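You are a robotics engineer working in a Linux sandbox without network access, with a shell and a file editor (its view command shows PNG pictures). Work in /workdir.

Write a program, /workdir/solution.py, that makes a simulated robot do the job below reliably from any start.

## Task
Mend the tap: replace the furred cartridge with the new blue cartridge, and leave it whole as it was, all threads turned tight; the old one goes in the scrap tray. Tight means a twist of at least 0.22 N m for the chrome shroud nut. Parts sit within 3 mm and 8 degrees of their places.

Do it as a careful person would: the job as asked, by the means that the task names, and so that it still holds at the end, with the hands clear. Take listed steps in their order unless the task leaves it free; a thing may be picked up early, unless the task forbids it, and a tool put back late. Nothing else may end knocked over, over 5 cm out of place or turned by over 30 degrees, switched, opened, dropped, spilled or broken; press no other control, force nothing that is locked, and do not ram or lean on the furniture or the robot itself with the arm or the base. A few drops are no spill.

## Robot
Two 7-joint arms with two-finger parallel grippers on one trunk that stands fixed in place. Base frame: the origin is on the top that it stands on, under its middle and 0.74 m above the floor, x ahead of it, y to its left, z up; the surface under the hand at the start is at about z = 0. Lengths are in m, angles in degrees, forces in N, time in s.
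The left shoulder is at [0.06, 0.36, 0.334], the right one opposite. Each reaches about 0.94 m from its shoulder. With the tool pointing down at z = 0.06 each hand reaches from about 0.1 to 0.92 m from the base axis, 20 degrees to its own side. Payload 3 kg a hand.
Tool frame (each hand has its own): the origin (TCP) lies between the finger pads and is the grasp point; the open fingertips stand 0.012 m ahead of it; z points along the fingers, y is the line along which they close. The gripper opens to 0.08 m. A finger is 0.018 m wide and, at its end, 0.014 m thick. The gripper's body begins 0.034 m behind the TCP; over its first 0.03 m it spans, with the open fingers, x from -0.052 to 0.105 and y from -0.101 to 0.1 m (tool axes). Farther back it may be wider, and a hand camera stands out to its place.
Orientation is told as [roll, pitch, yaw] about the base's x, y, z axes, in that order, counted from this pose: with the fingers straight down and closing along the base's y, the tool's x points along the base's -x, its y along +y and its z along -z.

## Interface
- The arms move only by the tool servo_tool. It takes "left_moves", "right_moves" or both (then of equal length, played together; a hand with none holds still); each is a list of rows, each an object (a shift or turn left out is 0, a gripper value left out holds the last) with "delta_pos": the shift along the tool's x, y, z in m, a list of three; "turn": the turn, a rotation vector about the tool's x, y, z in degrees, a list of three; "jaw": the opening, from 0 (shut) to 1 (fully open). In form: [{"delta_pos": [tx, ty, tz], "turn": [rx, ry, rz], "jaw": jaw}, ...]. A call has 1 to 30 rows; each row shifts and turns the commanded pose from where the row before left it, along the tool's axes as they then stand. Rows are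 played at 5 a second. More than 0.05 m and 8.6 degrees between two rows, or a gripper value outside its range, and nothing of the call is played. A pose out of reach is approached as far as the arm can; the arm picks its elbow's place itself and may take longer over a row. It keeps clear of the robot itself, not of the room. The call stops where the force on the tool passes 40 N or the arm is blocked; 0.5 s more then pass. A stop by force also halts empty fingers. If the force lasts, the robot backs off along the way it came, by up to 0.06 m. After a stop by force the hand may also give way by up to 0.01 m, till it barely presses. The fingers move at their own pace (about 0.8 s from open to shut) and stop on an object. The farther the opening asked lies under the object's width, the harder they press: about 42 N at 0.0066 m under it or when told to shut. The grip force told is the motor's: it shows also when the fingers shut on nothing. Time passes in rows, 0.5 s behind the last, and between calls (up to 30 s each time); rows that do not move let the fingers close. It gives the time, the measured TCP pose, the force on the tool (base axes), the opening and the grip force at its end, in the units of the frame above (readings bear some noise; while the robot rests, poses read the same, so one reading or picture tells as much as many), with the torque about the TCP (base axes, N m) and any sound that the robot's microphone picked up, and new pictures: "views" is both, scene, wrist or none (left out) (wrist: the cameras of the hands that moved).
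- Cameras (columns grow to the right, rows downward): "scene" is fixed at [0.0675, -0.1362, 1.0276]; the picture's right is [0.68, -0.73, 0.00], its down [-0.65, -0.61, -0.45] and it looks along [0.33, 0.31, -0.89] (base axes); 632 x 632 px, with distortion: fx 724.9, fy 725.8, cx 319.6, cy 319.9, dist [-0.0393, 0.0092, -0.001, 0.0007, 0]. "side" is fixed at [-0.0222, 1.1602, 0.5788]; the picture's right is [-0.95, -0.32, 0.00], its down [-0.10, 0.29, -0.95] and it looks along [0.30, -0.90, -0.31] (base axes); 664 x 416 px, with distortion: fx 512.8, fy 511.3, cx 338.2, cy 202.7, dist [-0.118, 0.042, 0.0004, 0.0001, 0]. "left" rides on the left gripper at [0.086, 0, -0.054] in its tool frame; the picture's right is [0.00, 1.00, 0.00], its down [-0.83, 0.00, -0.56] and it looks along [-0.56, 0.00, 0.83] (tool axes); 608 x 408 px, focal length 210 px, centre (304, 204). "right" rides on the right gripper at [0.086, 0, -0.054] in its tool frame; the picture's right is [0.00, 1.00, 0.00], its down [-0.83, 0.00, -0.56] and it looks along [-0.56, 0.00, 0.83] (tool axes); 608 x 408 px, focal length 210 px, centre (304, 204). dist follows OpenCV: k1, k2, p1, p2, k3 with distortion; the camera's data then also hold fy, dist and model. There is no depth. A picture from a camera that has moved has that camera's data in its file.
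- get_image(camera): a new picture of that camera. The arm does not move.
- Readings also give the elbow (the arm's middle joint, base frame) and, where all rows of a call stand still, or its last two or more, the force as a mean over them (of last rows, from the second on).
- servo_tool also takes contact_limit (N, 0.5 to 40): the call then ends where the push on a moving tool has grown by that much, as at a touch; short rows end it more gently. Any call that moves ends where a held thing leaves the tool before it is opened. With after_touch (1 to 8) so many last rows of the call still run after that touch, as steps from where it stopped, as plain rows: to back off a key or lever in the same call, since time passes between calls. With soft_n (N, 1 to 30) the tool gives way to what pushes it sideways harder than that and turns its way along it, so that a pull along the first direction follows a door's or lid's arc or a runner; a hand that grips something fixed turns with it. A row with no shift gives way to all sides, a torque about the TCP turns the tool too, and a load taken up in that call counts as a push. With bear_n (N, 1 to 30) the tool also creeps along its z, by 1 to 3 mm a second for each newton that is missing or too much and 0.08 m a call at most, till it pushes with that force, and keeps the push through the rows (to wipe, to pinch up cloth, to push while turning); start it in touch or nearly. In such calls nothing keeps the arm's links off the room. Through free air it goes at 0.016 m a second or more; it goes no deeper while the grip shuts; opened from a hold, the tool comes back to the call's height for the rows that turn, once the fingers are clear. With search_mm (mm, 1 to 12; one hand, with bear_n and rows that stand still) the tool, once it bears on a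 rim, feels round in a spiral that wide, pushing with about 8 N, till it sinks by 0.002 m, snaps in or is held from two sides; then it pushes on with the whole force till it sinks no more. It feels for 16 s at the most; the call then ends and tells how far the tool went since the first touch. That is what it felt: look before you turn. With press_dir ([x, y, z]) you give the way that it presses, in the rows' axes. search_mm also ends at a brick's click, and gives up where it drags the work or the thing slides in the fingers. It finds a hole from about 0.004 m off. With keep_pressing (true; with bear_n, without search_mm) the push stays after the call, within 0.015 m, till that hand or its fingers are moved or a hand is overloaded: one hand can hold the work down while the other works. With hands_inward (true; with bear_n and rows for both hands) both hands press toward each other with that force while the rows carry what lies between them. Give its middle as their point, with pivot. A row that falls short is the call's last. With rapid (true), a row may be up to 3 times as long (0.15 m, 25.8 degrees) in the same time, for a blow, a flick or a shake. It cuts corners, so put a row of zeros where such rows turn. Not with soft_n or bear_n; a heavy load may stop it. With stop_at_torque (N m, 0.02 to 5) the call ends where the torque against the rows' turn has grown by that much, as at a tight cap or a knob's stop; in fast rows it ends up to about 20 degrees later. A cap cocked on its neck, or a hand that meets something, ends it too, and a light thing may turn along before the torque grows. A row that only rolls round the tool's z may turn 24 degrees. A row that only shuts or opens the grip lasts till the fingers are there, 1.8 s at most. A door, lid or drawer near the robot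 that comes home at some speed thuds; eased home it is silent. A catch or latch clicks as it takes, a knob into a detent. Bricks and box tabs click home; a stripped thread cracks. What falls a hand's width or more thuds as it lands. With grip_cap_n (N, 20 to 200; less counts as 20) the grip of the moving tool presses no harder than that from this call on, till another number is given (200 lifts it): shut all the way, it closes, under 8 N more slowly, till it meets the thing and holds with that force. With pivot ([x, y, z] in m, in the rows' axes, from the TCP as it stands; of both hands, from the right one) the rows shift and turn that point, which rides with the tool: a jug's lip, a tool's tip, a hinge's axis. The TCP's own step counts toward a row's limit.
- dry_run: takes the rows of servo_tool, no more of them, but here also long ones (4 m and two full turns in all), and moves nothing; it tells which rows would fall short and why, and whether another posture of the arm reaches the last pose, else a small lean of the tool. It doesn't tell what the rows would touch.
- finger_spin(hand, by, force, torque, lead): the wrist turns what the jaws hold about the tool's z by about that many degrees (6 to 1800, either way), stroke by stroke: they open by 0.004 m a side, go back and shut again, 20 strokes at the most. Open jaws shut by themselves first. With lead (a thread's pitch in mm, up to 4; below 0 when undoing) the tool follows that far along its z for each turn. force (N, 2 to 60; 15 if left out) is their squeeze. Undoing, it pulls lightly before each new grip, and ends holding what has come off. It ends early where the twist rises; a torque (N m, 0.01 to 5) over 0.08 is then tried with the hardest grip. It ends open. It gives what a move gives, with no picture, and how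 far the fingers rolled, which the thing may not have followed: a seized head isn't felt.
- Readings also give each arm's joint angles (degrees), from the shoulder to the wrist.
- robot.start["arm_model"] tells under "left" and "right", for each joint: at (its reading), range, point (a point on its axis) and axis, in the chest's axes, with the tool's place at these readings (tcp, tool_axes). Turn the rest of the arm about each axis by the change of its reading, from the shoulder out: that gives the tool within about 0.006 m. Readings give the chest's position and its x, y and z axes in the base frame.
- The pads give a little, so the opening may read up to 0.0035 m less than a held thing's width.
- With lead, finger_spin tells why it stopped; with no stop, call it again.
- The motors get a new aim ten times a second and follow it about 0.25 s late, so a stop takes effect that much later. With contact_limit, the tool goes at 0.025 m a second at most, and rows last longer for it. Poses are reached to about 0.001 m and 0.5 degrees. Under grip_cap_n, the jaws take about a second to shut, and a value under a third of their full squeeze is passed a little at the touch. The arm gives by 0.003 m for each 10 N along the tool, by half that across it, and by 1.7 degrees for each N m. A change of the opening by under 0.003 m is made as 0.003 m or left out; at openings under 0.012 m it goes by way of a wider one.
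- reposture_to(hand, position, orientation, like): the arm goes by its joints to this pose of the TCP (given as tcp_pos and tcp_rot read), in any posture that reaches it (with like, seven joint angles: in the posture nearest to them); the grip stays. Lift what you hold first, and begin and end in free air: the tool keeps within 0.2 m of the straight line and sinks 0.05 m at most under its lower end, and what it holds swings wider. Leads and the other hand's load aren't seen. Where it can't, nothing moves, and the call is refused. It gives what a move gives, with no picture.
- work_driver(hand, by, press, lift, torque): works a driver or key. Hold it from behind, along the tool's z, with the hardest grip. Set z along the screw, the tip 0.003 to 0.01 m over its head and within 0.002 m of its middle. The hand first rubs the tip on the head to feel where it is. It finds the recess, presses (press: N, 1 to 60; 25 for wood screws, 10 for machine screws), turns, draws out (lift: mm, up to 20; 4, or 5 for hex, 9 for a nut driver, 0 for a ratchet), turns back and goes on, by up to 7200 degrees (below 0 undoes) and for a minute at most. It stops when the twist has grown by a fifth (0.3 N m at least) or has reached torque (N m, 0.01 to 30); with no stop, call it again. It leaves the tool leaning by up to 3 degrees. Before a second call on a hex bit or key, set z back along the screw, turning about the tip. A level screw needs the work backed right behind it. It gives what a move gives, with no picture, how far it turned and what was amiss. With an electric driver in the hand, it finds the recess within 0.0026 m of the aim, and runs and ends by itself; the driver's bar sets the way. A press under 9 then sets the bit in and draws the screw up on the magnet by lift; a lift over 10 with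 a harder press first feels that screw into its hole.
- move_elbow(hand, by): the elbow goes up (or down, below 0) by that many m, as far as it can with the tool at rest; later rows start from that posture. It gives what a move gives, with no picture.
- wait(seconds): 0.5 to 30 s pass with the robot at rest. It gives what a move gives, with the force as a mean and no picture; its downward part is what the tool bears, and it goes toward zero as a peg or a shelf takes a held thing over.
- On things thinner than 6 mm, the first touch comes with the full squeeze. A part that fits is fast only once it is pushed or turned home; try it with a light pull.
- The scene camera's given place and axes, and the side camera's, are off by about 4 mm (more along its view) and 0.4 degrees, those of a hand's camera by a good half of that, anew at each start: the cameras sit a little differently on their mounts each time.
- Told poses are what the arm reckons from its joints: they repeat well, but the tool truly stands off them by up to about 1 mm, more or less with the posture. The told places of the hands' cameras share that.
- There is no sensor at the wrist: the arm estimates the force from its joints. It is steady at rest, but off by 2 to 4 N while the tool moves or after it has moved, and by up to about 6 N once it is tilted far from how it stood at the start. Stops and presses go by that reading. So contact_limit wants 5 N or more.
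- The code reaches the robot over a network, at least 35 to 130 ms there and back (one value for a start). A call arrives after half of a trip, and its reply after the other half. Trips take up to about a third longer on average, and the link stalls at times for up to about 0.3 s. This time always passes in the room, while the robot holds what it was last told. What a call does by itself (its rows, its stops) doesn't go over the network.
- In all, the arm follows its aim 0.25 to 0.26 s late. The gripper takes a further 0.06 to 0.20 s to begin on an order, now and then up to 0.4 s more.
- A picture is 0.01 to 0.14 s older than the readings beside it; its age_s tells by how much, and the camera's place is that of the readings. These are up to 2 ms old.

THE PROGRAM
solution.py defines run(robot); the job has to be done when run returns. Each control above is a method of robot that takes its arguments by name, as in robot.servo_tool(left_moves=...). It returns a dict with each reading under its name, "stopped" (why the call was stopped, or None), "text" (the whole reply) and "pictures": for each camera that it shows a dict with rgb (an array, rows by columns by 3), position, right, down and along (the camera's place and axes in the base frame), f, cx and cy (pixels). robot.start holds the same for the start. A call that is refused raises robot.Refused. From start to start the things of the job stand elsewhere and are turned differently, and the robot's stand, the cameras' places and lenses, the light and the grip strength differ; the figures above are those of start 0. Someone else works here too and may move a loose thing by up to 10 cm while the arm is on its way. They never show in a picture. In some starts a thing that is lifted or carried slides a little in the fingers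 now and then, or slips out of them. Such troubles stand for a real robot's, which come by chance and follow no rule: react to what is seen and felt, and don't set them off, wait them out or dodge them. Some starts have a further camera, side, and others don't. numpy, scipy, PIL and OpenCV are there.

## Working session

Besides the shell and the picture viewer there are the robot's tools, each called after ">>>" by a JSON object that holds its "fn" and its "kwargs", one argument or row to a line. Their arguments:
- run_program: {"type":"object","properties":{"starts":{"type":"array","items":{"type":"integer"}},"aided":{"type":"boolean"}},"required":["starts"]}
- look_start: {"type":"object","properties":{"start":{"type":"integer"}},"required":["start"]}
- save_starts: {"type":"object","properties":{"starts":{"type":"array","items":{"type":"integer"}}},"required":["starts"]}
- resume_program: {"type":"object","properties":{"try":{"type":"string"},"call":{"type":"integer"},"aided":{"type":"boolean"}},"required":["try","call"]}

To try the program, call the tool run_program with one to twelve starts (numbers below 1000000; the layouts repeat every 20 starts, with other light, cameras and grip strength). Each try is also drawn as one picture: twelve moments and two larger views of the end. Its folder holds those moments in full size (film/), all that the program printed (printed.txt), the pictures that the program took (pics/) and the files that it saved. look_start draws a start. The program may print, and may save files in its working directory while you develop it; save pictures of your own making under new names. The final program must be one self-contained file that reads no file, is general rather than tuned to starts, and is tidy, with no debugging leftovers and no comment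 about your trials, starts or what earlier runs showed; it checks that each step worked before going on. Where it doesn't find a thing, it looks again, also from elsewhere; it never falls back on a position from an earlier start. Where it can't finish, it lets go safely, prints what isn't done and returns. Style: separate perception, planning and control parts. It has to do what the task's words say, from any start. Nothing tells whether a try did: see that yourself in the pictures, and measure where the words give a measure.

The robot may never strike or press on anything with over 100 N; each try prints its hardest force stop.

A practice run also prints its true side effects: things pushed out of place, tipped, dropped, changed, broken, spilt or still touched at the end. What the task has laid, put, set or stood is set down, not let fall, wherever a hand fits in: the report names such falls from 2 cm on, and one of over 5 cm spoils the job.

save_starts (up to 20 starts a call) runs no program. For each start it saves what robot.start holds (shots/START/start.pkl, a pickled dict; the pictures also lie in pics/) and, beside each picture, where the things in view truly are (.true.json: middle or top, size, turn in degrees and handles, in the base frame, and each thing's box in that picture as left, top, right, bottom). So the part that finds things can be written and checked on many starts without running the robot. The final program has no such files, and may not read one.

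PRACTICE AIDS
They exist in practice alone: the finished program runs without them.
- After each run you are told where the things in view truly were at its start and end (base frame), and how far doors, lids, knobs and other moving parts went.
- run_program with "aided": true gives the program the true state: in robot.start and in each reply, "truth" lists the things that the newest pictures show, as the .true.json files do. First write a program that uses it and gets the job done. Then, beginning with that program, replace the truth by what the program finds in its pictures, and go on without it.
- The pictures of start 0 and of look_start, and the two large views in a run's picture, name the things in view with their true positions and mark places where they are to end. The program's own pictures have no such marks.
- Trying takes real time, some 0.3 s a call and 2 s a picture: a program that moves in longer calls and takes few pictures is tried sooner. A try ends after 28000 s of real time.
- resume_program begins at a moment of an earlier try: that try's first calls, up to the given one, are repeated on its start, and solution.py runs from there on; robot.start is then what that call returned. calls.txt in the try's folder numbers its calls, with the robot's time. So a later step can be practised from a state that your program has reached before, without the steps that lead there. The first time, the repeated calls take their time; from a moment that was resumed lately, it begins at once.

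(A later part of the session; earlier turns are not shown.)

```bash
cd /workdir/dev; ls; cat mk.sh; cat p0_head.py; cat p1_perception.py
```

```text
b1.py
b2.py
base1.py
data.py
e1.py
e10.py
e11.py
e12.py
e13.py
e14.py
e15.py
e2.py
e3.py
e4.py
e5.py
e6.py
e7.py
e8.py
e9.py
ed.py
fit0.py
lib0.py
mk.sh
mont.py
mounts.pkl
off.py
p0_head.py
p1_perception.py
p2_planning.py
p3_control.py
per.py
stop1.py
sumlog.py
t1.py
t2.py
t3.py
t4.py
t5.py
t6.py
t7.py
t8.py
view.py
wrap.py
x1.py
#!/bin/bash
# mk.sh [extra files]: builds ../solution.py
cd /workdir/dev
{ cat p0_head.py; echo; cat p1_perception.py; echo; cat p2_planning.py; echo; cat p3_control.py; for f in "$@"; do cat $f; done; } > ../solution.py
python3 -c "import ast;ast.parse(open('/workdir/solution.py').read())" && wc -l ../solution.py
"""Mend the tap: head off, shroud nut off, furred cartridge into the scrap tray,
blue cartridge in, nut tight, head pressed home.

The right hand does the work and finds everything with its own camera.
Lengths are in metres, angles in degrees, places in the base frame.
"""
from dataclasses import dataclass, field, replace
from itertools import islice

import cv2
import numpy as np
from scipy.optimize import least_squares
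from scipy.spatial.transform import Rotation

# ======================================================================
# Geometry and the sizes of things
# ======================================================================

UP = np.array([0.0, 0.0, 1.0])
EAST, NORTH = np.eye(3)[:2]

BOARD_SIZE, BOARD_TOP = (0.26, 0.38), 0.012
PLATE_SIZE, PLATE_TOP = (0.11, 0.15), 0.032        # the tap's foot
SPOUT_SIZE, SPOUT_TOP = (0.12, 0.03), 0.085
TRAY_SIZE, TRAY_FLOOR, TRAY_RIM = (0.12, 0.10), 0.016, 0.034
TAP_RADIUS, TAP_TOP = 0.026, 0.151
THREAD_PITCH = 0.0015


def unit(v):
    return v / np.maximum(np.linalg.norm(v, axis=-1, keepdims=True), 1e-9)


def wrap(angle, period=360.0):
    return (angle + period / 2) % period - period / 2


def heading(v):
    return np.degrees(np.arctan2(v[..., 1], v[..., 0]))


def direction(yaw):
    a = np.radians(yaw)
    return np.stack([np.cos(a), np.sin(a), np.zeros_like(a)], -1)


def apart(p, q):
    """Distance as seen from above."""
    return np.hypot(p[..., 0] - q[..., 0], p[..., 1] - q[..., 1])


def at_height(p, z):
    p = np.array(p, float)
    p[..., 2] = z
    return p


def grid(*axes):
    return np.stack(np.meshgrid(*axes, indexing="ij"), -1).reshape(-1, len(axes))


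def square_of_points(centre, reach, step):
    side = np.arange(-reach, reach + 1e-9, step)
    return centre + grid(side, side, [0.0])


CELL = 0.003
MAP = grid(-0.1 + CELL * np.arange(300), -0.5 + CELL * np.arange(400), [0.0]).reshape(300, 400, 3)


def on_map(cells, points):
    """What the cells of a map of the table hold under these points."""
    index = np.rint((points[..., :2] - MAP[0, 0, :2]) / CELL).astype(int)
    return cells[index[..., 0].clip(0, len(MAP) - 1), index[..., 1].clip(0, MAP.shape[1] - 1)]


@dataclass(frozen=True)
class Pose:
    """Where a round part is: its middle, the way its top points, and how well that fits the pictures."""
    centre: np.ndarray
    axis: np.ndarray = field(default_factory=UP.copy)
    score: float = 0.0

    @property
    def lean(self):
        return float(np.degrees(np.arccos(np.clip(self.axis[2], -1, 1))))


@dataclass(frozen=True)
class Rectangle:
    centre: np.ndarray
    yaw: float
    size: tuple

    def local(self, p):
        return (p - self.centre) @ direction(self.yaw + np.array([0.0, 90.0])).T

    def outside(self, p):
        """How far p lies outside, seen from above; negative inside."""
        return (np.abs(self.local(p)) - np.array(self.size) / 2).max(-1)


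# ======================================================================
# Perception
# ======================================================================

ROWS_ABOVE_FINGERS, ROWS_ABOVE_LOAD, ALL_ROWS = 255, 205, 378


def board_colour(h, s, v):
    return (h > 150) & (h < 208) & (s > 0.12) & (v < 0.75)


def table_colour(h, s, v):
    return (h > 15) & (h < 65) & (s > 0.12) & (s < 0.58) & (v > 0.4)


def tray_colour(h, s, v):
    return ((h > 325) | (h < 16)) & (s > 0.42) & (v > 0.15)


def blue_colour(h, s, v):
    return (h > 200) & (h < 235) & (s > 0.55) & (v > 0.2)


def not_blue(h, s, v):
    return ~blue_colour(h, s, v)


def cap_colour(h, s, v):
    return (h > 195) & (h < 240) & (s > 0.33)


def white_colour(h, s, v):
    return (s < 0.25) & (v > 0.42)


def any_colour(h, s, v):
    return np.ones_like(h, bool)


class View:
    """A picture of the hand camera. Only its upper rows count: the hand hides the rest."""

    def __init__(self, picture, mount, rows=ROWS_ABOVE_FINGERS):
        self.rgb = np.asarray(picture["rgb"], np.float32)
        self.hsv = cv2.cvtColor(cv2.GaussianBlur(self.rgb / 255, (0, 0), 0.8), cv2.COLOR_RGB2HSV)
        self.rows = rows
        self.focal = float(picture["f"])
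        self.middle = np.array([picture["cx"], picture["cy"]], np.float32)
        self.told_place = np.array(picture["position"], float)
        self.told_axes = np.array([picture["right"], picture["down"], picture["along"]], float)
        self.remount(mount)
        self._edges = {}

    def remount(self, mount):
        """Correct the told camera pose by a shift and a turn in the camera's own axes."""
        self.place = self.told_place + mount[:3] @ self.told_axes
        self.axes = Rotation.from_rotvec(mount[3:]).as_matrix() @ self.told_axes

    def project(self, points):
        q = (points - self.place.astype(points.dtype)) @ self.axes.T.astype(points.dtype)
        return q[..., :2] / np.maximum(q[..., 2:], 1e-3) * self.focal + self.middle

    def shows(self, points, border=0):
        u, v = np.moveaxis(self.project(points), -1, 0)
        return (u > border) & (u < self.rgb.shape[1] - border) & (v > border) & (v < self.rows - border)

    @staticmethod
    def sample(image, pixels):
        """The image's values at a table of pixels; zero beyond its border."""
        pixels = np.ascontiguousarray(pixels, np.float32)
        return np.concatenate([cv2.remap(image, pixels[i:i + 30000], None, cv2.INTER_LINEAR)
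                               for i in range(0, len(pixels), 30000)])

    def coloured(self, colour, points):
        """How much each of a table of points has that colour, from 0 to 1."""
        mask = colour(*np.moveaxis(self.hsv[:self.rows], -1, 0)).astype(np.float32)
        return self.sample(mask, self.project(points))

    def edges(self, blur):
        """Each pixel's edge direction as a doubled-angle vector, about 1 long on any clear edge."""
        if blur not in self._edges:
            tone = cv2.GaussianBlur(np.log(self.rgb[:self.rows] + 25), (0, 0), 0.7)
            gx, gy = cv2.Sobel(tone, -1, 1, 0, scale=1 / 8), cv2.Sobel(tone, -1, 0, 1, scale=1 / 8)
            xx, yy, xy = (gx * gx).mean(2), (gy * gy).mean(2), (gx * gy).mean(2)
            ridge = cv2.dilate(xx + yy, np.ones((3, 3))) + 0.03 ** 2
            vectors = np.dstack([yy - xx, -2 * xy]) / ridge[..., None]
            self._edges[blur] = cv2.GaussianBlur(vectors, (0, 0), blur) * np.float32(np.hypot(1, blur))
        return self._edges[blur]

    def along_edges(self, points, tangents, weights, blur):
        """For each row of points: how well the curve through them follows the picture's edges."""
        pixels = self.project(points)
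        x, y = np.moveaxis(self.project(points + np.float32(1e-3) * tangents) - pixels, -1, 0)
        length = np.hypot(x, y) + 1e-9
        edge = self.sample(self.edges(blur), pixels)
        agreement = (edge[..., 0] * (x * x - y * y) + edge[..., 1] * 2 * x * y) / length
        return (agreement * weights).sum(1) / ((length * weights).sum(1) + 1e-9)


class Outline:
    """The edges of a turned shape: a stack of drums (from, to, radius) and circles (height, radius) on its ends."""
    FLANK, RIM, CIRCLE = range(3)

    def __init__(self, drums, circles=(), spacing=0.004):
        def ring(height, radius, kind, facing, gap):
            count = max(6, round(2 * np.pi * radius / gap))
            return [(height, radius, 2 * np.pi * (i + 0.5) / count, kind, facing) for i in range(count)]

        points = ring(drums[0][0], drums[0][2], self.RIM, -1, spacing)
        for low, high, radius in drums:
            count = max(2, round((high - low) / spacing))
            points += [(low + (high - low) * (i + 0.5) / count, radius, side, self.FLANK, 0)
                       for i in range(count) for side in (-1, 1)]
            points += ring(high, radius, self.RIM, 1, spacing)
        for height, radius in circles:
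            points += ring(height, radius, self.CIRCLE, np.sign(height), spacing / 2)
        self.height, self.radius, self.angle, self.kind, self.facing = np.array(points, np.float32).T

    def match(self, view, centres, axes, blur):
        """How well the outline follows the view's edges in each of many poses."""
        centres = np.asarray(centres, np.float32)
        axes = np.broadcast_to(np.asarray(axes, np.float32), centres.shape)
        to_eye = view.place.astype(np.float32) - centres
        eye_height = (to_eye * axes).sum(-1, keepdims=True)
        to_eye = to_eye - eye_height * axes
        eye_range = np.linalg.norm(to_eye, axis=-1, keepdims=True) + 1e-6
        near = (to_eye / eye_range)[:, None]
        axes = axes[:, None]
        across = np.cross(axes, near)
        grazing = np.minimum(self.radius / eye_range, 1)
        flank = self.kind == self.FLANK
        cos = np.where(flank, grazing, np.cos(self.angle))[..., None]
        sin = np.where(flank, self.angle * np.sqrt(1 - grazing ** 2), np.sin(self.angle))[..., None]
        faces_eye = self.facing * (eye_height - self.height) > 0.15 * eye_range
        visible = np.where(flank, grazing < 1, faces_eye | ((self.kind == self.RIM) & (cos[..., 0] > grazing)))
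        points = centres[:, None] + self.height[:, None] * axes + self.radius[:, None] * (cos * near + sin * across)
        tangents = np.where(flank[:, None], axes, cos * across - sin * near)
        return view.along_edges(points, tangents, visible, blur)


class Part:
    """A round part of the tap. Heights count along its axis from its middle; the first drum is its body."""

    def __init__(self, name, drums, circles, colour, seat, grip, proud=0.0, lobes=0, capped=False, mounted=None):
        self.name, self.drums, self.colour, self.lobes, self.capped = name, drums, colour, lobes, capped
        self.seat = seat                    # height of its middle over the table when it is home
        self.proud = proud                  # how much higher it rests before it is turned or pressed home
        self.grip = grip                    # where the hand takes it from above
        self.radius, self.half = drums[0][2], -drums[0][0]
        self.outline = Outline(drums, circles)
        self.sketch = Outline(drums, circles, spacing=0.009)
        self.mounted = mounted or self.outline

    def extent(self, axis):
        """How far it reaches below its middle with its top pointing that way."""
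        level = np.hypot(axis[0], axis[1])
        return max(radius * level - h * axis[2] for *ends, radius in self.drums for h in ends)

    @property
    def shoulder(self):
        """The height of the top of its body when it is home."""
        return self.seat + (self.half if len(self.drums) == 1 else self.drums[0][1])

    @property
    def opening(self):
        """The opening of the fingers that passes round it."""
        return 2 * self.radius + 0.018

    def match(self, views, centres, axes, blur, outline=None):
        """How much the views look like this part in each of many poses."""
        centres, axes = np.asarray(centres, np.float32), np.asarray(axes, np.float32)
        return np.mean([(outline or self.outline).match(view, centres, axes, blur)
                        - self.miscoloured(view, centres, axes) for view in views], 0)

    def miscoloured(self, view, centres, axes):
        """A penalty where the body lacks its colour, or the cap shows on the wrong end."""
        body = centres + axes * np.float32(np.mean(self.drums[0][:2]))
        skin = body[:, None] + (0.65 * self.radius * direction(np.arange(0, 360, 45))).astype(np.float32)
        penalty = 0.6 * np.maximum(0, 0.6 - view.coloured(self.colour, skin).mean(1))
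        if self.capped:
            facing = (unit(view.place - centres) * axes).sum(-1, keepdims=True)
            cap = view.coloured(cap_colour, (centres + np.sign(facing) * self.half * axes)[:, None])
            penalty += 0.2 * ((np.abs(facing) > 0.3) * np.abs(cap - (facing > 0)))[:, 0]
        return penalty


SPINDLE = [(0.006, 0.015, 0.0055), (0.015, 0.03, 0.0038)]
CARTRIDGE = [(-0.03, 0.006, 0.0139)] + SPINDLE
CARTRIDGE_IN_TAP = Outline([(-0.006, 0.006, 0.0139)] + SPINDLE)
NUT_ON_TAP = Outline([(0.0135, 0.0145, 0.0243)], [(0.0142, 0.0074)])     # its flank mirrors the tap's foot

HEAD = Part("head", [(-0.0145, 0.013, 0.0205)], [(0.0147, 0.0088)], white_colour,
            seat=0.1365, grip=0.002, proud=0.001, lobes=8, capped=True)
NUT = Part("shroud nut", [(-0.0145, 0.0145, 0.0245)], [(0.0138, 0.0068), (-0.0145, 0.0195)], any_colour,
           seat=0.1045, grip=0.0035, proud=0.0046, lobes=12, mounted=NUT_ON_TAP)
OLD = Part("furred cartridge", CARTRIDGE, [], not_blue, seat=0.108, grip=0.0075, mounted=CARTRIDGE_IN_TAP)
NEW = Part("blue cartridge", CARTRIDGE, [], blue_colour, seat=0.108, grip=0.0075, mounted=CARTRIDGE_IN_TAP)
BORE = Part("empty bore", [(-0.006, 0.006, 0.0185)], [(0.006, 0.0148)], any_colour, seat=0.096, grip=0.0)


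def find_rectangle(views, colour, size, height):
    """The patch of that colour which, laid on that height, is most like a rectangle of that size; or None."""
    best, least = None, 0.013
    for view in views:
        mask = (view.coloured(colour, at_height(MAP, height)) > 0.5).astype(np.uint8)
        mask = cv2.morphologyEx(mask, cv2.MORPH_OPEN, np.ones((3, 3)))
        contours, _ = cv2.findContours(mask, cv2.RETR_EXTERNAL, cv2.CHAIN_APPROX_SIMPLE)
        for contour in sorted(contours, key=cv2.contourArea, reverse=True)[:4]:
            (i, j), sides, yaw = cv2.minAreaRect(np.ascontiguousarray(contour[..., ::-1]))
            for found, turn in ((sides, 0), (sides[::-1], 90)):
                misfit = np.abs((np.array(found) + 1) * CELL - size).max()
                if misfit < least:
                    best, least = Rectangle(MAP[0, 0] + CELL * np.array([i, j, 0]), wrap(yaw + turn, 180), size), misfit
    return best


def find_plain(views, board):
    """Which cells of the map show plain board or plain table in at least one view."""
    edge = board.outside(MAP)
    floor = at_height(MAP, np.where(edge < 0, BOARD_TOP, 0.0))
    plain = np.abs(edge) < 0.01
    for view in views:
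        plain |= np.where(edge < 0, view.coloured(board_colour, floor), view.coloured(table_colour, floor)) > 0.5
    return cv2.medianBlur(plain.astype(np.uint8), 5) > 0


def refine(score, pose, shifts, turns=()):
    """Climb score(centres, axes, blur) from a pose that may vary by about these shifts and rotation vectors."""
    rng = np.random.default_rng(0)
    shifts, turns = np.reshape(shifts, (-1, 3)), np.reshape(turns, (-1, 3))
    count = 60 * (len(shifts) + len(turns))
    for scale, blur in ((1, 1.5), (0.7, 1.5), (0.4, 0.9), (0.25, 0.6), (0.12, 0.6), (0.06, 0.6)):
        steps = scale * rng.normal(size=(count, len(shifts) + len(turns)))
        steps[0] = 0
        centres = pose.centre + steps[:, :len(shifts)] @ shifts
        axes = Rotation.from_rotvec(steps[:, len(shifts):] @ turns, degrees=True).apply(pose.axis)
        scores = score(centres, axes, blur)
        best = scores.argmax()
        pose = Pose(centres[best], axes[best], float(scores[best]))
    return pose


def fit_on_tap(part, views, near, reach, rises=(0.0,)):
    """The best fit of the part upright on a tap within reach of that place, at these heights over its seat."""
    def score(centres, axes, blur):
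        return part.match(views, centres, axes, blur, part.mounted)

    points = square_of_points(near, reach, 0.0015 if reach < 0.03 else 0.003)
    points = np.concatenate([at_height(points, part.seat + rise) for rise in rises])
    return refine(score, Pose(points[score(points, UP, 1.5).argmax()]), [0.0015 * EAST, 0.0015 * NORTH])


def fit_loose(part, views, points, floors, count):
    """So many fits of the part standing or lying at these points, each on its floor; the best first."""
    def score(centres, axes, blur):
        return part.match(views, centres, axes, blur)

    ways_up = [UP] + [-UP] * (part.half < part.radius) + list(direction(np.arange(0, 360, 15)))
    centres = np.array([at_height(points, floors + part.extent(axis)) for axis in ways_up])
    scores = np.array([part.match(views, c, axis, 1.5, part.sketch) for c, axis in zip(centres, ways_up)])
    fits = []
    for _ in range(count):
        way, i = np.unravel_index(scores.argmax(), scores.shape)
        pose = Pose(centres[way, i], ways_up[way])
        fits.append(refine(score, pose, [0.002 * EAST, 0.002 * NORTH], [6 * UP] if abs(pose.axis[2]) < 0.5 else []))
        alike = np.array(ways_up) @ pose.axis > 0.7
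        scores[np.ix_(alike, apart(points, pose.centre) < 0.012)] = -1
    return sorted(fits, key=lambda fit: -fit.score)


def fit_again(part, views, pose, reach):
    """The best fit of the part at the same height and in the same attitude, within reach of that pose."""
    def score(centres, axes, blur):
        return part.match(views, centres, axes, blur)

    points = square_of_points(pose.centre, reach, 0.0015)
    best = Pose(points[score(points, pose.axis, 1.5).argmax()], pose.axis)
    return refine(score, best, [0.001 * EAST, 0.001 * NORTH])


def fit_askew(part, views, pose):
    """The best fit near that pose for a part that may lean on something."""
    level = unit(np.cross(pose.axis, UP if abs(pose.axis[2]) < 0.9 else EAST))
    turns = [12 * level, 12 * np.cross(level, pose.axis)]
    for _ in range(2):
        pose = refine(lambda *poses: part.match(views, *poses), pose, 0.003 * np.eye(3), turns)
    return pose


def fit_slide(part, view, centre):
    """How far a held upright part has slid down in the fingers from that place."""
    slides = np.arange(-0.003, 0.024, 0.0003)
    return float(slides[part.match([view], centre - slides[:, None] * UP, UP, 0.9).argmax()])


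def lobe_yaw(part, views, pose):
    """The heading of one of the lobes of the upright part."""
    yaws = np.arange(0, 360 / part.lobes, 1.0)
    around = np.arange(0, 360, 3.0)
    phase = np.radians(part.lobes * (around - yaws[:, None]))[..., None]
    out, ahead = direction(around), direction(around + 90)
    radius, ripple = part.radius - 0.0002, 0.0064 / part.lobes
    points = pose.centre + part.drums[0][1] * UP + (radius + ripple * np.cos(phase)) * out
    tangents = ahead - part.lobes * ripple / radius * np.sin(phase) * out
    return float(yaws[sum(view.along_edges(points, tangents, 1.0, 0.6) for view in views).argmax()])


def calibrate(views, near):
    """The camera's error on its mount, and the tap's place, from views all round the head."""
    pixels = [view.project(fit_on_tap(HEAD, [view], near, 0.02).centre + HEAD.half * UP) for view in views]

    def misfit(x):
        for view in views:
            view.remount(x[2:])
        seen = np.ravel([view.project(np.array([x[0], x[1], TAP_TOP])) for view in views])
        return np.r_[(seen - np.ravel(pixels)) / 0.4, x[2:5] / 0.002, x[5:] / 0.004]

    best = least_squares(misfit, np.r_[near[:2], np.zeros(6)], x_scale=1e-3, loss="soft_l1", f_scale=2).x
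    misfit(best)
    return best[2:], np.array([best[0], best[1], 0.0])
```

```bash
cd /workdir/dev; cat p2_planning.py; cat wrap.py; cat sumlog.py; cat ed.py
```

```text
# ======================================================================
# Planning
# ======================================================================

FINGER_TIP = 0.012                        # ahead of the TCP
CAMERA_BACK, CAMERA_UP = 0.086, 0.054     # of the camera from the TCP, with the hand straight down
OWN_SHOULDER, OTHER_SHOULDER = np.array([0.06, -0.36, 0.0]), np.array([0.06, 0.36, 0.0])
TILT_RANGE = (-40, 62)                    # at which the fingers get near the table before the hand's body
NUT_LOBE = 360 / NUT.lobes
GRASP_TILTS = (0, 15, -15, 23, -23, 30, -30, 38, -38, 45, 52, 56)


def attitude(yaw, tilt):
    """The tool's axes: straight down, with the wrist leaning by tilt toward the heading yaw."""
    return Rotation.from_euler("ZY", [yaw, 180 + tilt], degrees=True).as_matrix()


@dataclass(frozen=True)
class Stance:
    """A pose of the hand. Its yaw isn't wrapped, so it also tells how far the wrist is wound."""
    at: np.ndarray
    yaw: float
    tilt: float = 0.0

    @property
    def axes(self):
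        return attitude(self.yaw, self.tilt)

    def shifted(self, by):
        return replace(self, at=self.at + by)

    def at_height(self, z):
        return replace(self, at=at_height(self.at, z))

    def toward(self, other, share):
        return Stance(self.at + share * (other.at - self.at), self.yaw + share * (other.yaw - self.yaw),
                      self.tilt + share * (other.tilt - self.tilt))


@dataclass(frozen=True)
class Hold:
    """How a part sits in the hand: its middle in the tool's axes, and its lean with the hand straight down."""
    part: Part
    offset: np.ndarray
    lean: float

    @classmethod
    def of(cls, part, pose, stance):
        lean = np.degrees(np.arctan2(pose.axis @ direction(stance.yaw), pose.axis[2]))
        return cls(part, (pose.centre - stance.at) @ stance.axes * [1, 0, 1], lean - stance.tilt)

    def pose(self, stance):
        return Pose(stance.at + stance.axes @ self.offset, -attitude(stance.yaw, stance.tilt + self.lean)[:, 2])

    def below_hand(self, yaw, tilt):
        """From the TCP to the point under the part's middle on which it would rest."""
        pose = self.pose(Stance(np.zeros(3), yaw, tilt))
        return pose.centre - self.part.extent(pose.axis) * UP


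def mid_yaw(p):
    """The hand's yaw at p with the wrist in the middle of its range."""
    return heading(p - OWN_SHOULDER) + 45


def unwound(yaw, p):
    return mid_yaw(p) + wrap(yaw - mid_yaw(p))


def grip_yaw(part, pose, views, turn=0.0):
    """The hand's yaw about that far from the middle of its range; the nut's lobes face the pads, or they wedge in them."""
    yaw = mid_yaw(pose.centre) + turn
    return yaw + wrap(lobe_yaw(NUT, views, pose) - yaw, NUT_LOBE) if part is NUT else yaw


def reach_margin(at, yaw, tilt):
    """Roughly how far the hand is within its reach; the robot's dry run has the last word."""
    wrist = at + 0.22 * np.sin(np.radians(tilt)) * direction(yaw)
    stretch = 0.81 - 0.6 * np.maximum(0, at[..., 2] - 0.06) ** 2
    return np.min([apart(wrist, OTHER_SHOULDER) - 0.215, apart(at, OTHER_SHOULDER) - 0.12,
                   apart(wrist, OWN_SHOULDER) - 0.27, stretch - apart(wrist, OWN_SHOULDER),
                   apart(wrist, np.zeros(3)) - 0.12, (152 - np.abs(yaw - mid_yaw(at))) / 400], 0)


def hand_points(opening):
    """Points on the fingers, the gripper's body, the camera and the wrist, in the tool's axes."""
    across = np.linspace(-0.101, 0.101, 19)
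    front = [(-0.052, -0.045), (0.099, -0.052), (0.105, -0.065)] + [(x, -0.034) for x in np.linspace(-0.044, 0.078, 11)]
    back = [(x, z) for x in (-0.056, 0.105) for z in (-0.08, -0.1, -0.12)]
    body = [(x, y, z) for x, z in front + back for y in across if x < 0.06 or abs(y) < 0.06]
    fingers = [(x, side * (opening / 2 + share * (0.014 + 0.9 * max(0, -0.004 - z))), z)
               for z in np.linspace(-0.034, FINGER_TIP, 7) for x in (-0.009, 0.009)
               for side in (-1, 1) for share in (0, 0.5, 1)]
    wrist = [0.08 * direction(a) + z * UP for a in np.arange(0.0, 360, 15) for z in np.arange(-0.28, -0.12, 0.03)]
    return np.array(body + fingers + wrist)


def clearance(heights, points):
    return (points[..., 2] - on_map(heights, points)).min(-1)


@dataclass
class Layout:
    """What is known of the work place."""
    board: Rectangle
    tray: Rectangle
    tap: np.ndarray
    plain: np.ndarray                               # the map's cells that show bare board or table
    stack: list                                     # what is on the tap, from below
    loose: dict = field(default_factory=dict)       # the other parts' poses

    @property
    def plate(self):
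        return Rectangle(self.tap, self.board.yaw, PLATE_SIZE)

    @property
    def spout(self):
        return Rectangle(self.tap - SPOUT_SIZE[0] / 2 * direction(self.board.yaw), self.board.yaw, SPOUT_SIZE)

    @property
    def top(self):
        """How high the tap stands as it now is."""
        return max(part.seat + part.half for part in self.stack)

    def lift(self, part):
        self.loose.pop(part, None)
        if part in self.stack:
            self.stack.remove(part)

    def lay(self, part, pose):
        self.lift(part)
        self.loose[part] = pose
        self.plain |= apart(MAP, pose.centre) < 0.05

    def mount(self, part):
        self.lift(part)
        self.stack.append(part)

    def floor(self, points, margin=0.0):
        """The height on which a part would rest at these points, with every surface grown by the margin."""
        return np.max([(self.board.outside(points) < margin) * BOARD_TOP,
                       (self.tray.outside(points) < margin) * TRAY_FLOOR,
                       (self.plate.outside(points) < margin) * PLATE_TOP], 0)

    def heights(self, without=None, tray_filled=False):
        """A map of how high the hand has to stay."""
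        margin, top = 0.005, self.stack[-1]
        from_tray = self.tray.outside(MAP)
        behind = self.board.local(MAP)[..., 0] - BOARD_SIZE[0] / 2
        solids = [(np.abs(from_tray + 0.003) < 0.003 + margin, TRAY_RIM),
                  ((from_tray < 0) & tray_filled, TRAY_FLOOR + 2 * OLD.half),
                  (self.spout.outside(MAP) < margin, SPOUT_TOP),
                  (apart(MAP, self.tap) < TAP_RADIUS + margin, top.seat + top.half),
                  (apart(MAP, self.tap) < 0.012, self.top),
                  (~self.plain & (self.board.outside(MAP) > 0), 0.07),           # cloth and other clutter
                  (behind > 0.005, np.clip(2.1 * behind, 0, 0.27))]              # the leaflet
        for part, pose in self.loose.items():
            if part is not without:
                solids += [(apart(MAP, pose.centre + h * pose.axis) < radius + margin,
                            pose.centre[2] + h * pose.axis[2] + radius * np.hypot(*pose.axis[:2]))
                           for low, high, radius in part.drums for h in np.linspace(low, high, 3)]
        return np.max([self.floor(MAP, margin)] + [where * (z + 0.003) for where, z in solids], 0)

    def resting_places(self, points):
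        """The points with their floors; those near an edge come twice, once for each side."""
        low, high = self.floor(points, -0.006), self.floor(points, 0.006)
        return np.concatenate([points, points[high > low]]), np.concatenate([low, high[high > low]])

    def surroundings(self):
        """Points all over the board and the table round it."""
        points = MAP[::2, ::2].reshape(-1, 3)
        return points[(self.board.outside(points) < 0.25) & (self.board.local(points)[:, 0] < BOARD_SIZE[0] / 2 + 0.03)]

    def free_spots(self, part):
        """Places on bare board or table with room for the part, the handiest first."""
        room = int(2 * (part.half + part.radius / 2 + 0.004) / CELL) | 1
        bare = cv2.erode(self.plain.astype(np.uint8), cv2.getStructuringElement(cv2.MORPH_ELLIPSE, (room, room)))
        spots = MAP[::3, ::3][bare[::3, ::3] > 0]
        edge = self.board.outside(spots)
        good = (np.abs(edge) > max(part.half, part.radius) + 0.005) & (edge < 0.12)
        for thing in (self.tray, self.plate, self.spout):
            good &= thing.outside(spots) > 0.04
        for other, pose in self.loose.items():
            good &= (apart(spots, pose.centre) > 0.075) | (other is part)
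        spots = at_height(spots[good], self.floor(spots[good]))
        ease = reach_margin(spots, mid_yaw(spots), 0.0)
        order = np.argsort(apart(spots, self.tap) + 3 * np.maximum(0, 0.08 - ease))
        return spots[order][ease[order] > 0.02]


def plan_route(start, goal, heights, hold=None):
    """Up, across and down, no higher than needed to clear everything on the way."""
    points = hand_points(0.08)
    if hold is not None:
        size = max(hold.part.radius, hold.part.half * abs(np.sin(np.radians(hold.lean))))
        points = np.vstack([points, grid([-size, 0, size], [-size, 0, size], [hold.offset[2] + hold.part.half])])
    level = 0.0
    for share in np.linspace(0, 1, 40):
        stance = start.toward(goal, share).at_height(0.0)
        swept = points @ stance.axes.T + stance.at
        level = max(level, 0.025 - clearance(heights, swept), 0.1 - swept[:, 2].min())
    return [start.at_height(max(level, start.at[2])), goal.at_height(max(level, goal.at[2])), goal]


def plan_looks(point, height, yaw, heights):
    """Stances at that height from which the camera has a clear view of the point, the best near that yaw first."""
    options = []
    for at in square_of_points(at_height(point, height), 0.16, 0.02):
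        for turn in np.arange(-150.0, 151, 30):
            eye = at - CAMERA_BACK * direction(yaw + turn) + CAMERA_UP * UP
            ahead, aside = direction(yaw + turn + np.array([0, 90])) @ (point - eye) / (eye[2] - point[2])
            if 0.12 < ahead < 0.72 and abs(aside) < 0.7:
                options.append((np.hypot(ahead - 0.45, aside) + abs(turn) / 150, at, yaw + turn, eye))
    for _, at, turned, eye in sorted(options, key=lambda option: option[0]):
        stance = Stance(at, unwound(turned, at))
        sight = point + np.linspace(0, 1, 30)[:, None] * (eye - point)
        sight = sight[apart(sight, point) > 0.04]
        if (reach_margin(at, stance.yaw, 0.0) > 0.01 and (not len(sight) or clearance(heights, sight) > 0)
                and clearance(heights, hand_points(0.08) @ stance.axes.T + at) > 0.015):
            yield stance


def plan_grasps(part, pose, heights, yaw, tilts=GRASP_TILTS):
    """Stances that take the part across its body, the least tilted and nearest to that yaw first."""
    hand = hand_points(part.opening)
    on_end = abs(pose.axis[2]) > 0.985
    yaws = yaw + np.arange(0.0, 360, NUT_LOBE if part is NUT else 10) if on_end else heading(pose.axis) + np.array([0.0, 180])
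    yaws = sorted(unwound(yaws, pose.centre), key=lambda turned: abs(turned - yaw))
    for tilt in tilts:
        along = part.grip if pose.lean < 10 and tilt == 0 else part.drums[0][1] - 0.009
        options = []
        for turned in yaws:
            stance = Stance(pose.centre + along * pose.axis, turned, tilt)
            rise = max(0.0, 0.002 - clearance(heights, hand @ stance.axes.T + stance.at))
            margin = reach_margin(stance.at, turned, tilt)
            if rise < 0.007 and margin > 0:
                options.append((rise > 0.002, -min(margin, 0.04), len(options), stance.shifted(rise * UP)))
        yield from (option[-1] for option in sorted(options))


def plan_set_downs(hold, tilt, spots, heights, yaw):
    """Stances with that tilt that rest the held part on one of the spots, in the order of the spots."""
    options = []
    for turn in np.arange(-180.0, 180, 15):
        at = spots - hold.below_hand(yaw + turn, tilt)
        turned = unwound(yaw + turn, at)
        hand = hand_points(hold.part.opening) @ attitude(yaw + turn, tilt).T
        good = np.flatnonzero(reach_margin(at, turned, tilt) > 0.01)
        good = good[clearance(heights, at[good, None] + hand) > 0.0005]
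        options += [(i + abs(turn) / 5, Stance(at[i], turned[i], tilt)) for i in good]
    return (stance for _, stance in sorted(options, key=lambda option: option[0]))


def righting_tilts(hold):
    """The leans in which the held part can be set down, the nearest to upright first, and the hand's tilt for each."""
    tilts = [(abs(lean), wrap(lean - hold.lean)) for lean in (0, 90, -90, 180)]
    return [(lean, tilt) for lean, tilt in tilts if TILT_RANGE[0] <= tilt <= TILT_RANGE[1]]


def leads_on(hold, stance, heights):
    """Whether a part that is set down so can be taken up again, and brought nearer to upright unless it is."""
    pose = hold.pose(stance)
    if pose.lean < 10:
        return any(plan_grasps(hold.part, pose, heights, stance.yaw, tilts=[0]))
    return any(lean < pose.lean - 45 for grasp in plan_grasps(hold.part, pose, heights, stance.yaw)
               if reach_margin(grasp.at, grasp.yaw, grasp.tilt) > 0.05
               for lean, _ in righting_tilts(Hold.of(hold.part, pose, grasp)))


def plan_parking(hold, layout, yaw, tilts=None):
    """Stances that rest the held part on a free spot from which the job can go on."""
    heights = layout.heights(without=hold.part, tray_filled=OLD in layout.stack)
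    spots = layout.free_spots(hold.part)
    for tilt in tilts or [tilt for _, tilt in righting_tilts(hold)]:
        for stance in islice(plan_set_downs(hold, tilt, spots, heights, yaw), 0, 2000, 7):
            if leads_on(hold, stance, heights):
                yield stance


def plan_moves(part, pose, layout, yaw):
    """Grasps, each with its set-downs, that bring an awkward part nearer to upright, else to a better place."""
    options = [(lean, order, grasp, tilt)
               for order, grasp in enumerate(plan_grasps(part, pose, layout.heights(without=part), yaw))
               for lean, tilt in righting_tilts(Hold.of(part, pose, grasp)) if lean < pose.lean + 45]
    for _, _, grasp, tilt in sorted(options, key=lambda option: option[:2]):
        yield grasp, plan_parking(Hold.of(part, pose, grasp), layout, grasp.yaw, [tilt])


def plan_scrapping(hold, layout):
    """Stances that rest the held part in the tray: in its middle and untipped if that is in reach."""
    heights = layout.heights(without=hold.part)
    spots = square_of_points(at_height(layout.tray.centre, TRAY_FLOOR), 0.04, 0.01)
    spots = spots[layout.tray.outside(spots) < -hold.part.half + 0.002]
    spots = spots[np.argsort(apart(spots, layout.tray.centre))]
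    for _, tilt in sorted(righting_tilts(hold), key=lambda option: abs(option[1]))[:1]:
        for tip in (0, 15, -15, 30, -30):
            yield from islice(plan_set_downs(hold, tilt + tip, spots, heights, mid_yaw(layout.tray.centre)), 0, 60, 4)




# ---------------- dev wrapper ----------------
import pickle, builtins, traceback, time, functools
np.set_printoptions(precision=1, suppress=True, linewidth=200)
LOG = open('log.txt', 'w'); SHOTS = []; TRUTH = {}; CTX = []; F = [None]
NAMES = {HEAD: 'white tap head', NUT: 'chrome shroud nut', OLD: 'furred cartridge', NEW: 'blue cartridge'}
def now(): return F[0].arm.reply['t'] if F[0] else 0
def log(*a): LOG.write(f"{now():6.1f} " + ' ' * len(CTX) + ' '.join(str(x) for x in a) + '\n'); LOG.flush()
def print(*a): log('>>', *a); builtins.print(f'{now():.0f}', *a)
def err(part, pose):
    x = TRUTH.get(NAMES.get(part))
    s = f"{part.name} at {pose.centre*1000} lean {pose.lean:.0f} score {pose.score:.2f}"
    return s + (f" err {(pose.centre - x['centre'])*1000} tilt {x['tilt']}" if x else '')
def show(x):
    if isinstance(x, Part): return x.name
    if isinstance(x, Stance): return f"<{x.at*1000} y{x.yaw:.0f} t{x.tilt:.0f}>"
    if isinstance(x, (float, np.floating)): return f'{x:.4f}'
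    if isinstance(x, (bool, np.bool_, int)): return str(x)
    return '.'
def trace(cls, name, pre=False, post=True):
    f = getattr(cls, name)
    def g(self, *a, **k):
        head = name + '(' + ','.join(show(x) for x in a) + ')'
        if pre: log(head)
        CTX.append(head)
        try: r = f(self, *a, **k)
        finally: CTX.pop()
        if post:
            A = F[0].arm
            log(head, '->', show(r), show(A.stance), 'w', round(float(A.read('width')) * 1000, 1), 'F', A.read('contact_force'), 'Tz', A.read('wrist_torque')[2])
        return r
    setattr(cls, name, g)
for n in 'take_off scrap put_on tighten press_head look_over rearrange recover set_down seat unscrew take_loose take_from_tap'.split(): trace(Fitter, n, True, False)
for n in 'survey sight_tap sight_tray examine fell_on_tap confirm get_bearings'.split(): trace(Lookout, n, False, False)
for n in 'touch_top wring'.split(): trace(Fitter, n)
for n in 'feel_down shut_on roll'.split(): trace(Arm, n)
def spy(name, fmt):
    f = globals()[name]
    def g(*a, **k):
        t = time.process_time(); r = f(*a, **k); s = fmt(r, *a)
        if s: log(name, CTX[-1].split('(')[0] if CTX else '', s, f'[{time.process_time()-t:.1f}s]' * (time.process_time() - t > 1))
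        return r
    globals()[name] = g
def tap_err(p):
    x = TRUTH.get('pillar tap body')
    return (p - np.array(x['centre']) - 0.0275 * direction(x['yaw'] + 90.))[:2] * 1000 if x else ''
spy('fit_on_tap', lambda r, part, views, *a: len(views) > 1 and (err(part, r) if part is not BORE else f'bore {r.score:.2f} err {tap_err(r.centre)}'))
spy('fit_loose', lambda r, part, *a: (not CTX or 'examine' not in CTX[-1] or part.name in CTX[-1] or r[0].score > 0.25) and err(part, r[0]) + ' next ' + str([(round(x.lean), round(x.score, 2)) for x in r[1:3]]))
spy('fit_again', lambda r, part, *a: err(part, r))
spy('fit_askew', lambda r, part, v, p: r.score > p.score + 0.05 and err(part, r))
spy('fit_slide', lambda r, part, v, c: f"{r:.4f} true {c[2] - TRUTH[NAMES[part]]['centre'][2] if NAMES[part] in TRUTH else ''}")
spy('lobe_yaw', lambda r, *a: f"{a[0].name} err {wrap(r - TRUTH.get(NAMES[a[0]], {}).get('yaw', 0) - 180 / a[0].lobes, 360 / a[0].lobes)}")
spy('calibrate', lambda r, *a: f"{r[0]*1000} err {tap_err(r[1])}")
spy('find_rectangle', lambda r, v, c, size, h: 'None' if r is None else size == TRAY_SIZE and 'scrap tray' in TRUTH and f"tray err {(r.centre - TRUTH['scrap tray']['centre'])[:2]*1000} {wrap(r.yaw - TRUTH['scrap tray']['yaw'], 180):.0f}")
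GOALS = ['']
_reaches = Arm.reaches
def reaches(self, goals, heights): GOALS[0] = ''.join(show(g) for g in [self.aim] + goals); return _reaches(self, goals, heights)
Arm.reaches = reaches
class Proxy:
    def __init__(s, robot): s.r = robot; s.start = robot.start; s.Refused = robot.Refused; s.no = 0
    def __getattr__(s, k): return getattr(s.r, k)
    def get_image(s, camera):
        r = s.r.get_image(camera=camera); p = r['pictures'][camera]; A = F[0].arm
        T = {x['name']: x for x in r.get('truth') or []}; TRUTH.update(T)
        d = {k: v for k, v in p.items() if k != 'rgb'}
        d.update(png=cv2.imencode('.png', p['rgb'][:, :, ::-1])[1], tag='/'.join(CTX), tcp=A.stance.at, rot=A.axes, truth=T, t=now(), mount=F[0].lookout.mount)
        SHOTS.append(d); return r
    def dry_run(s, **k):
        r = s.r.dry_run(**k)
        if 'every row is in reach' not in r['text']: log('dry', GOALS[0], r['text'][28:130].replace('\n', ' '))
        return r
    def servo_tool(s, **k):
        r = s.r.servo_tool(**k)
        n = [x[:130] for x in r['text'].split('\n') if not x.startswith(('left_', 'right_', 'chest', 't:', 'stops so')) and 'joints allow' not in x and 'as much as was asked' not in x]
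        if n and not (k.get('contact_limit') == 6 and len(n) == 1 and r['stopped'] and 'left the' not in r['text']): log('note', np.array(r['right_tcp_pos']) * 1000, n)
        return r
FAULTS = {}
def run(robot):
    try:
        F[0] = Fitter(Proxy(robot))
        if 'inject' in globals(): inject(F[0])
        F[0].mend()
    except SystemError: pass
    except Exception: builtins.print(traceback.format_exc()[-900:]); log(traceback.format_exc())
    finally:
        pickle.dump(SHOTS, open('shots.pkl', 'wb')); log('pictures', len(SHOTS), 'cpu', round(time.process_time()))
import sys,re,glob
for r in sys.argv[1:]:
  for f in sorted(glob.glob(f'/workdir/runs/{r}*/log.txt')):
    L=open(f).read().split('\n'); print('==',f.split('/')[-2],L[-2].strip())
    sc={}; E=[]
    for l in L:
        m=re.search(r'(fit_\w+) (\w*) +(head|shroud nut|furred cartridge|blue cartridge) at .* score (\S+) err \[(.*?)\]',l)
        if m:
            e=[float(x) for x in m[5].split()]
            if max(map(abs,e))<8 and not (m[2]=='examine' and False): sc.setdefault(m[2],[]).append(float(m[4])); E.append((max(abs(e[0]),abs(e[1])),m[2],m[3][:4],l.split()[0]))
        if re.search(r'>>|fit_slide|fit_askew|None|Trace|wring|rearrange|calibrate',l) or ('note' in l and not re.search(r"\['heard: (pop|snap)'\]|torque grew",l)): print('  ',re.sub(' +',' ',l)[:170])
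    print('   min scores',{k:min(v) for k,v in sc.items()},'worst',sorted([e for e in E if e[1]!='survey'])[-2:])
    print('   touch',re.findall(r'touch_top\(\) -> (\S+)',' '.join(L)),'dry',sum(' dry ' in l for l in L),'strokes',sum('roll(180,' in l for l in L),sum('roll(-180,' in l for l in L),'pop/snap',sum('pop' in l for l in L),sum('snap' in l for l in L))
class E:
    def __init__(s,f): s.f='/workdir/dev/'+f; s.s=open(s.f).read()
    def __enter__(s): return s
    def __exit__(s,t,*a):
        if t is None: open(s.f,'w').write(s.s)
    def sub(s,a,b):
        assert s.s.count(a)==1,(s.s.count(a),a); s.s=s.s.replace(a,b)
    def cut(s,a,b,new):
        assert s.s.count(a)==1,(s.s.count(a),a); i=s.s.index(a); j=s.s.index(b,i+1); s.s=s.s[:i]+new+s.s[j:]
```

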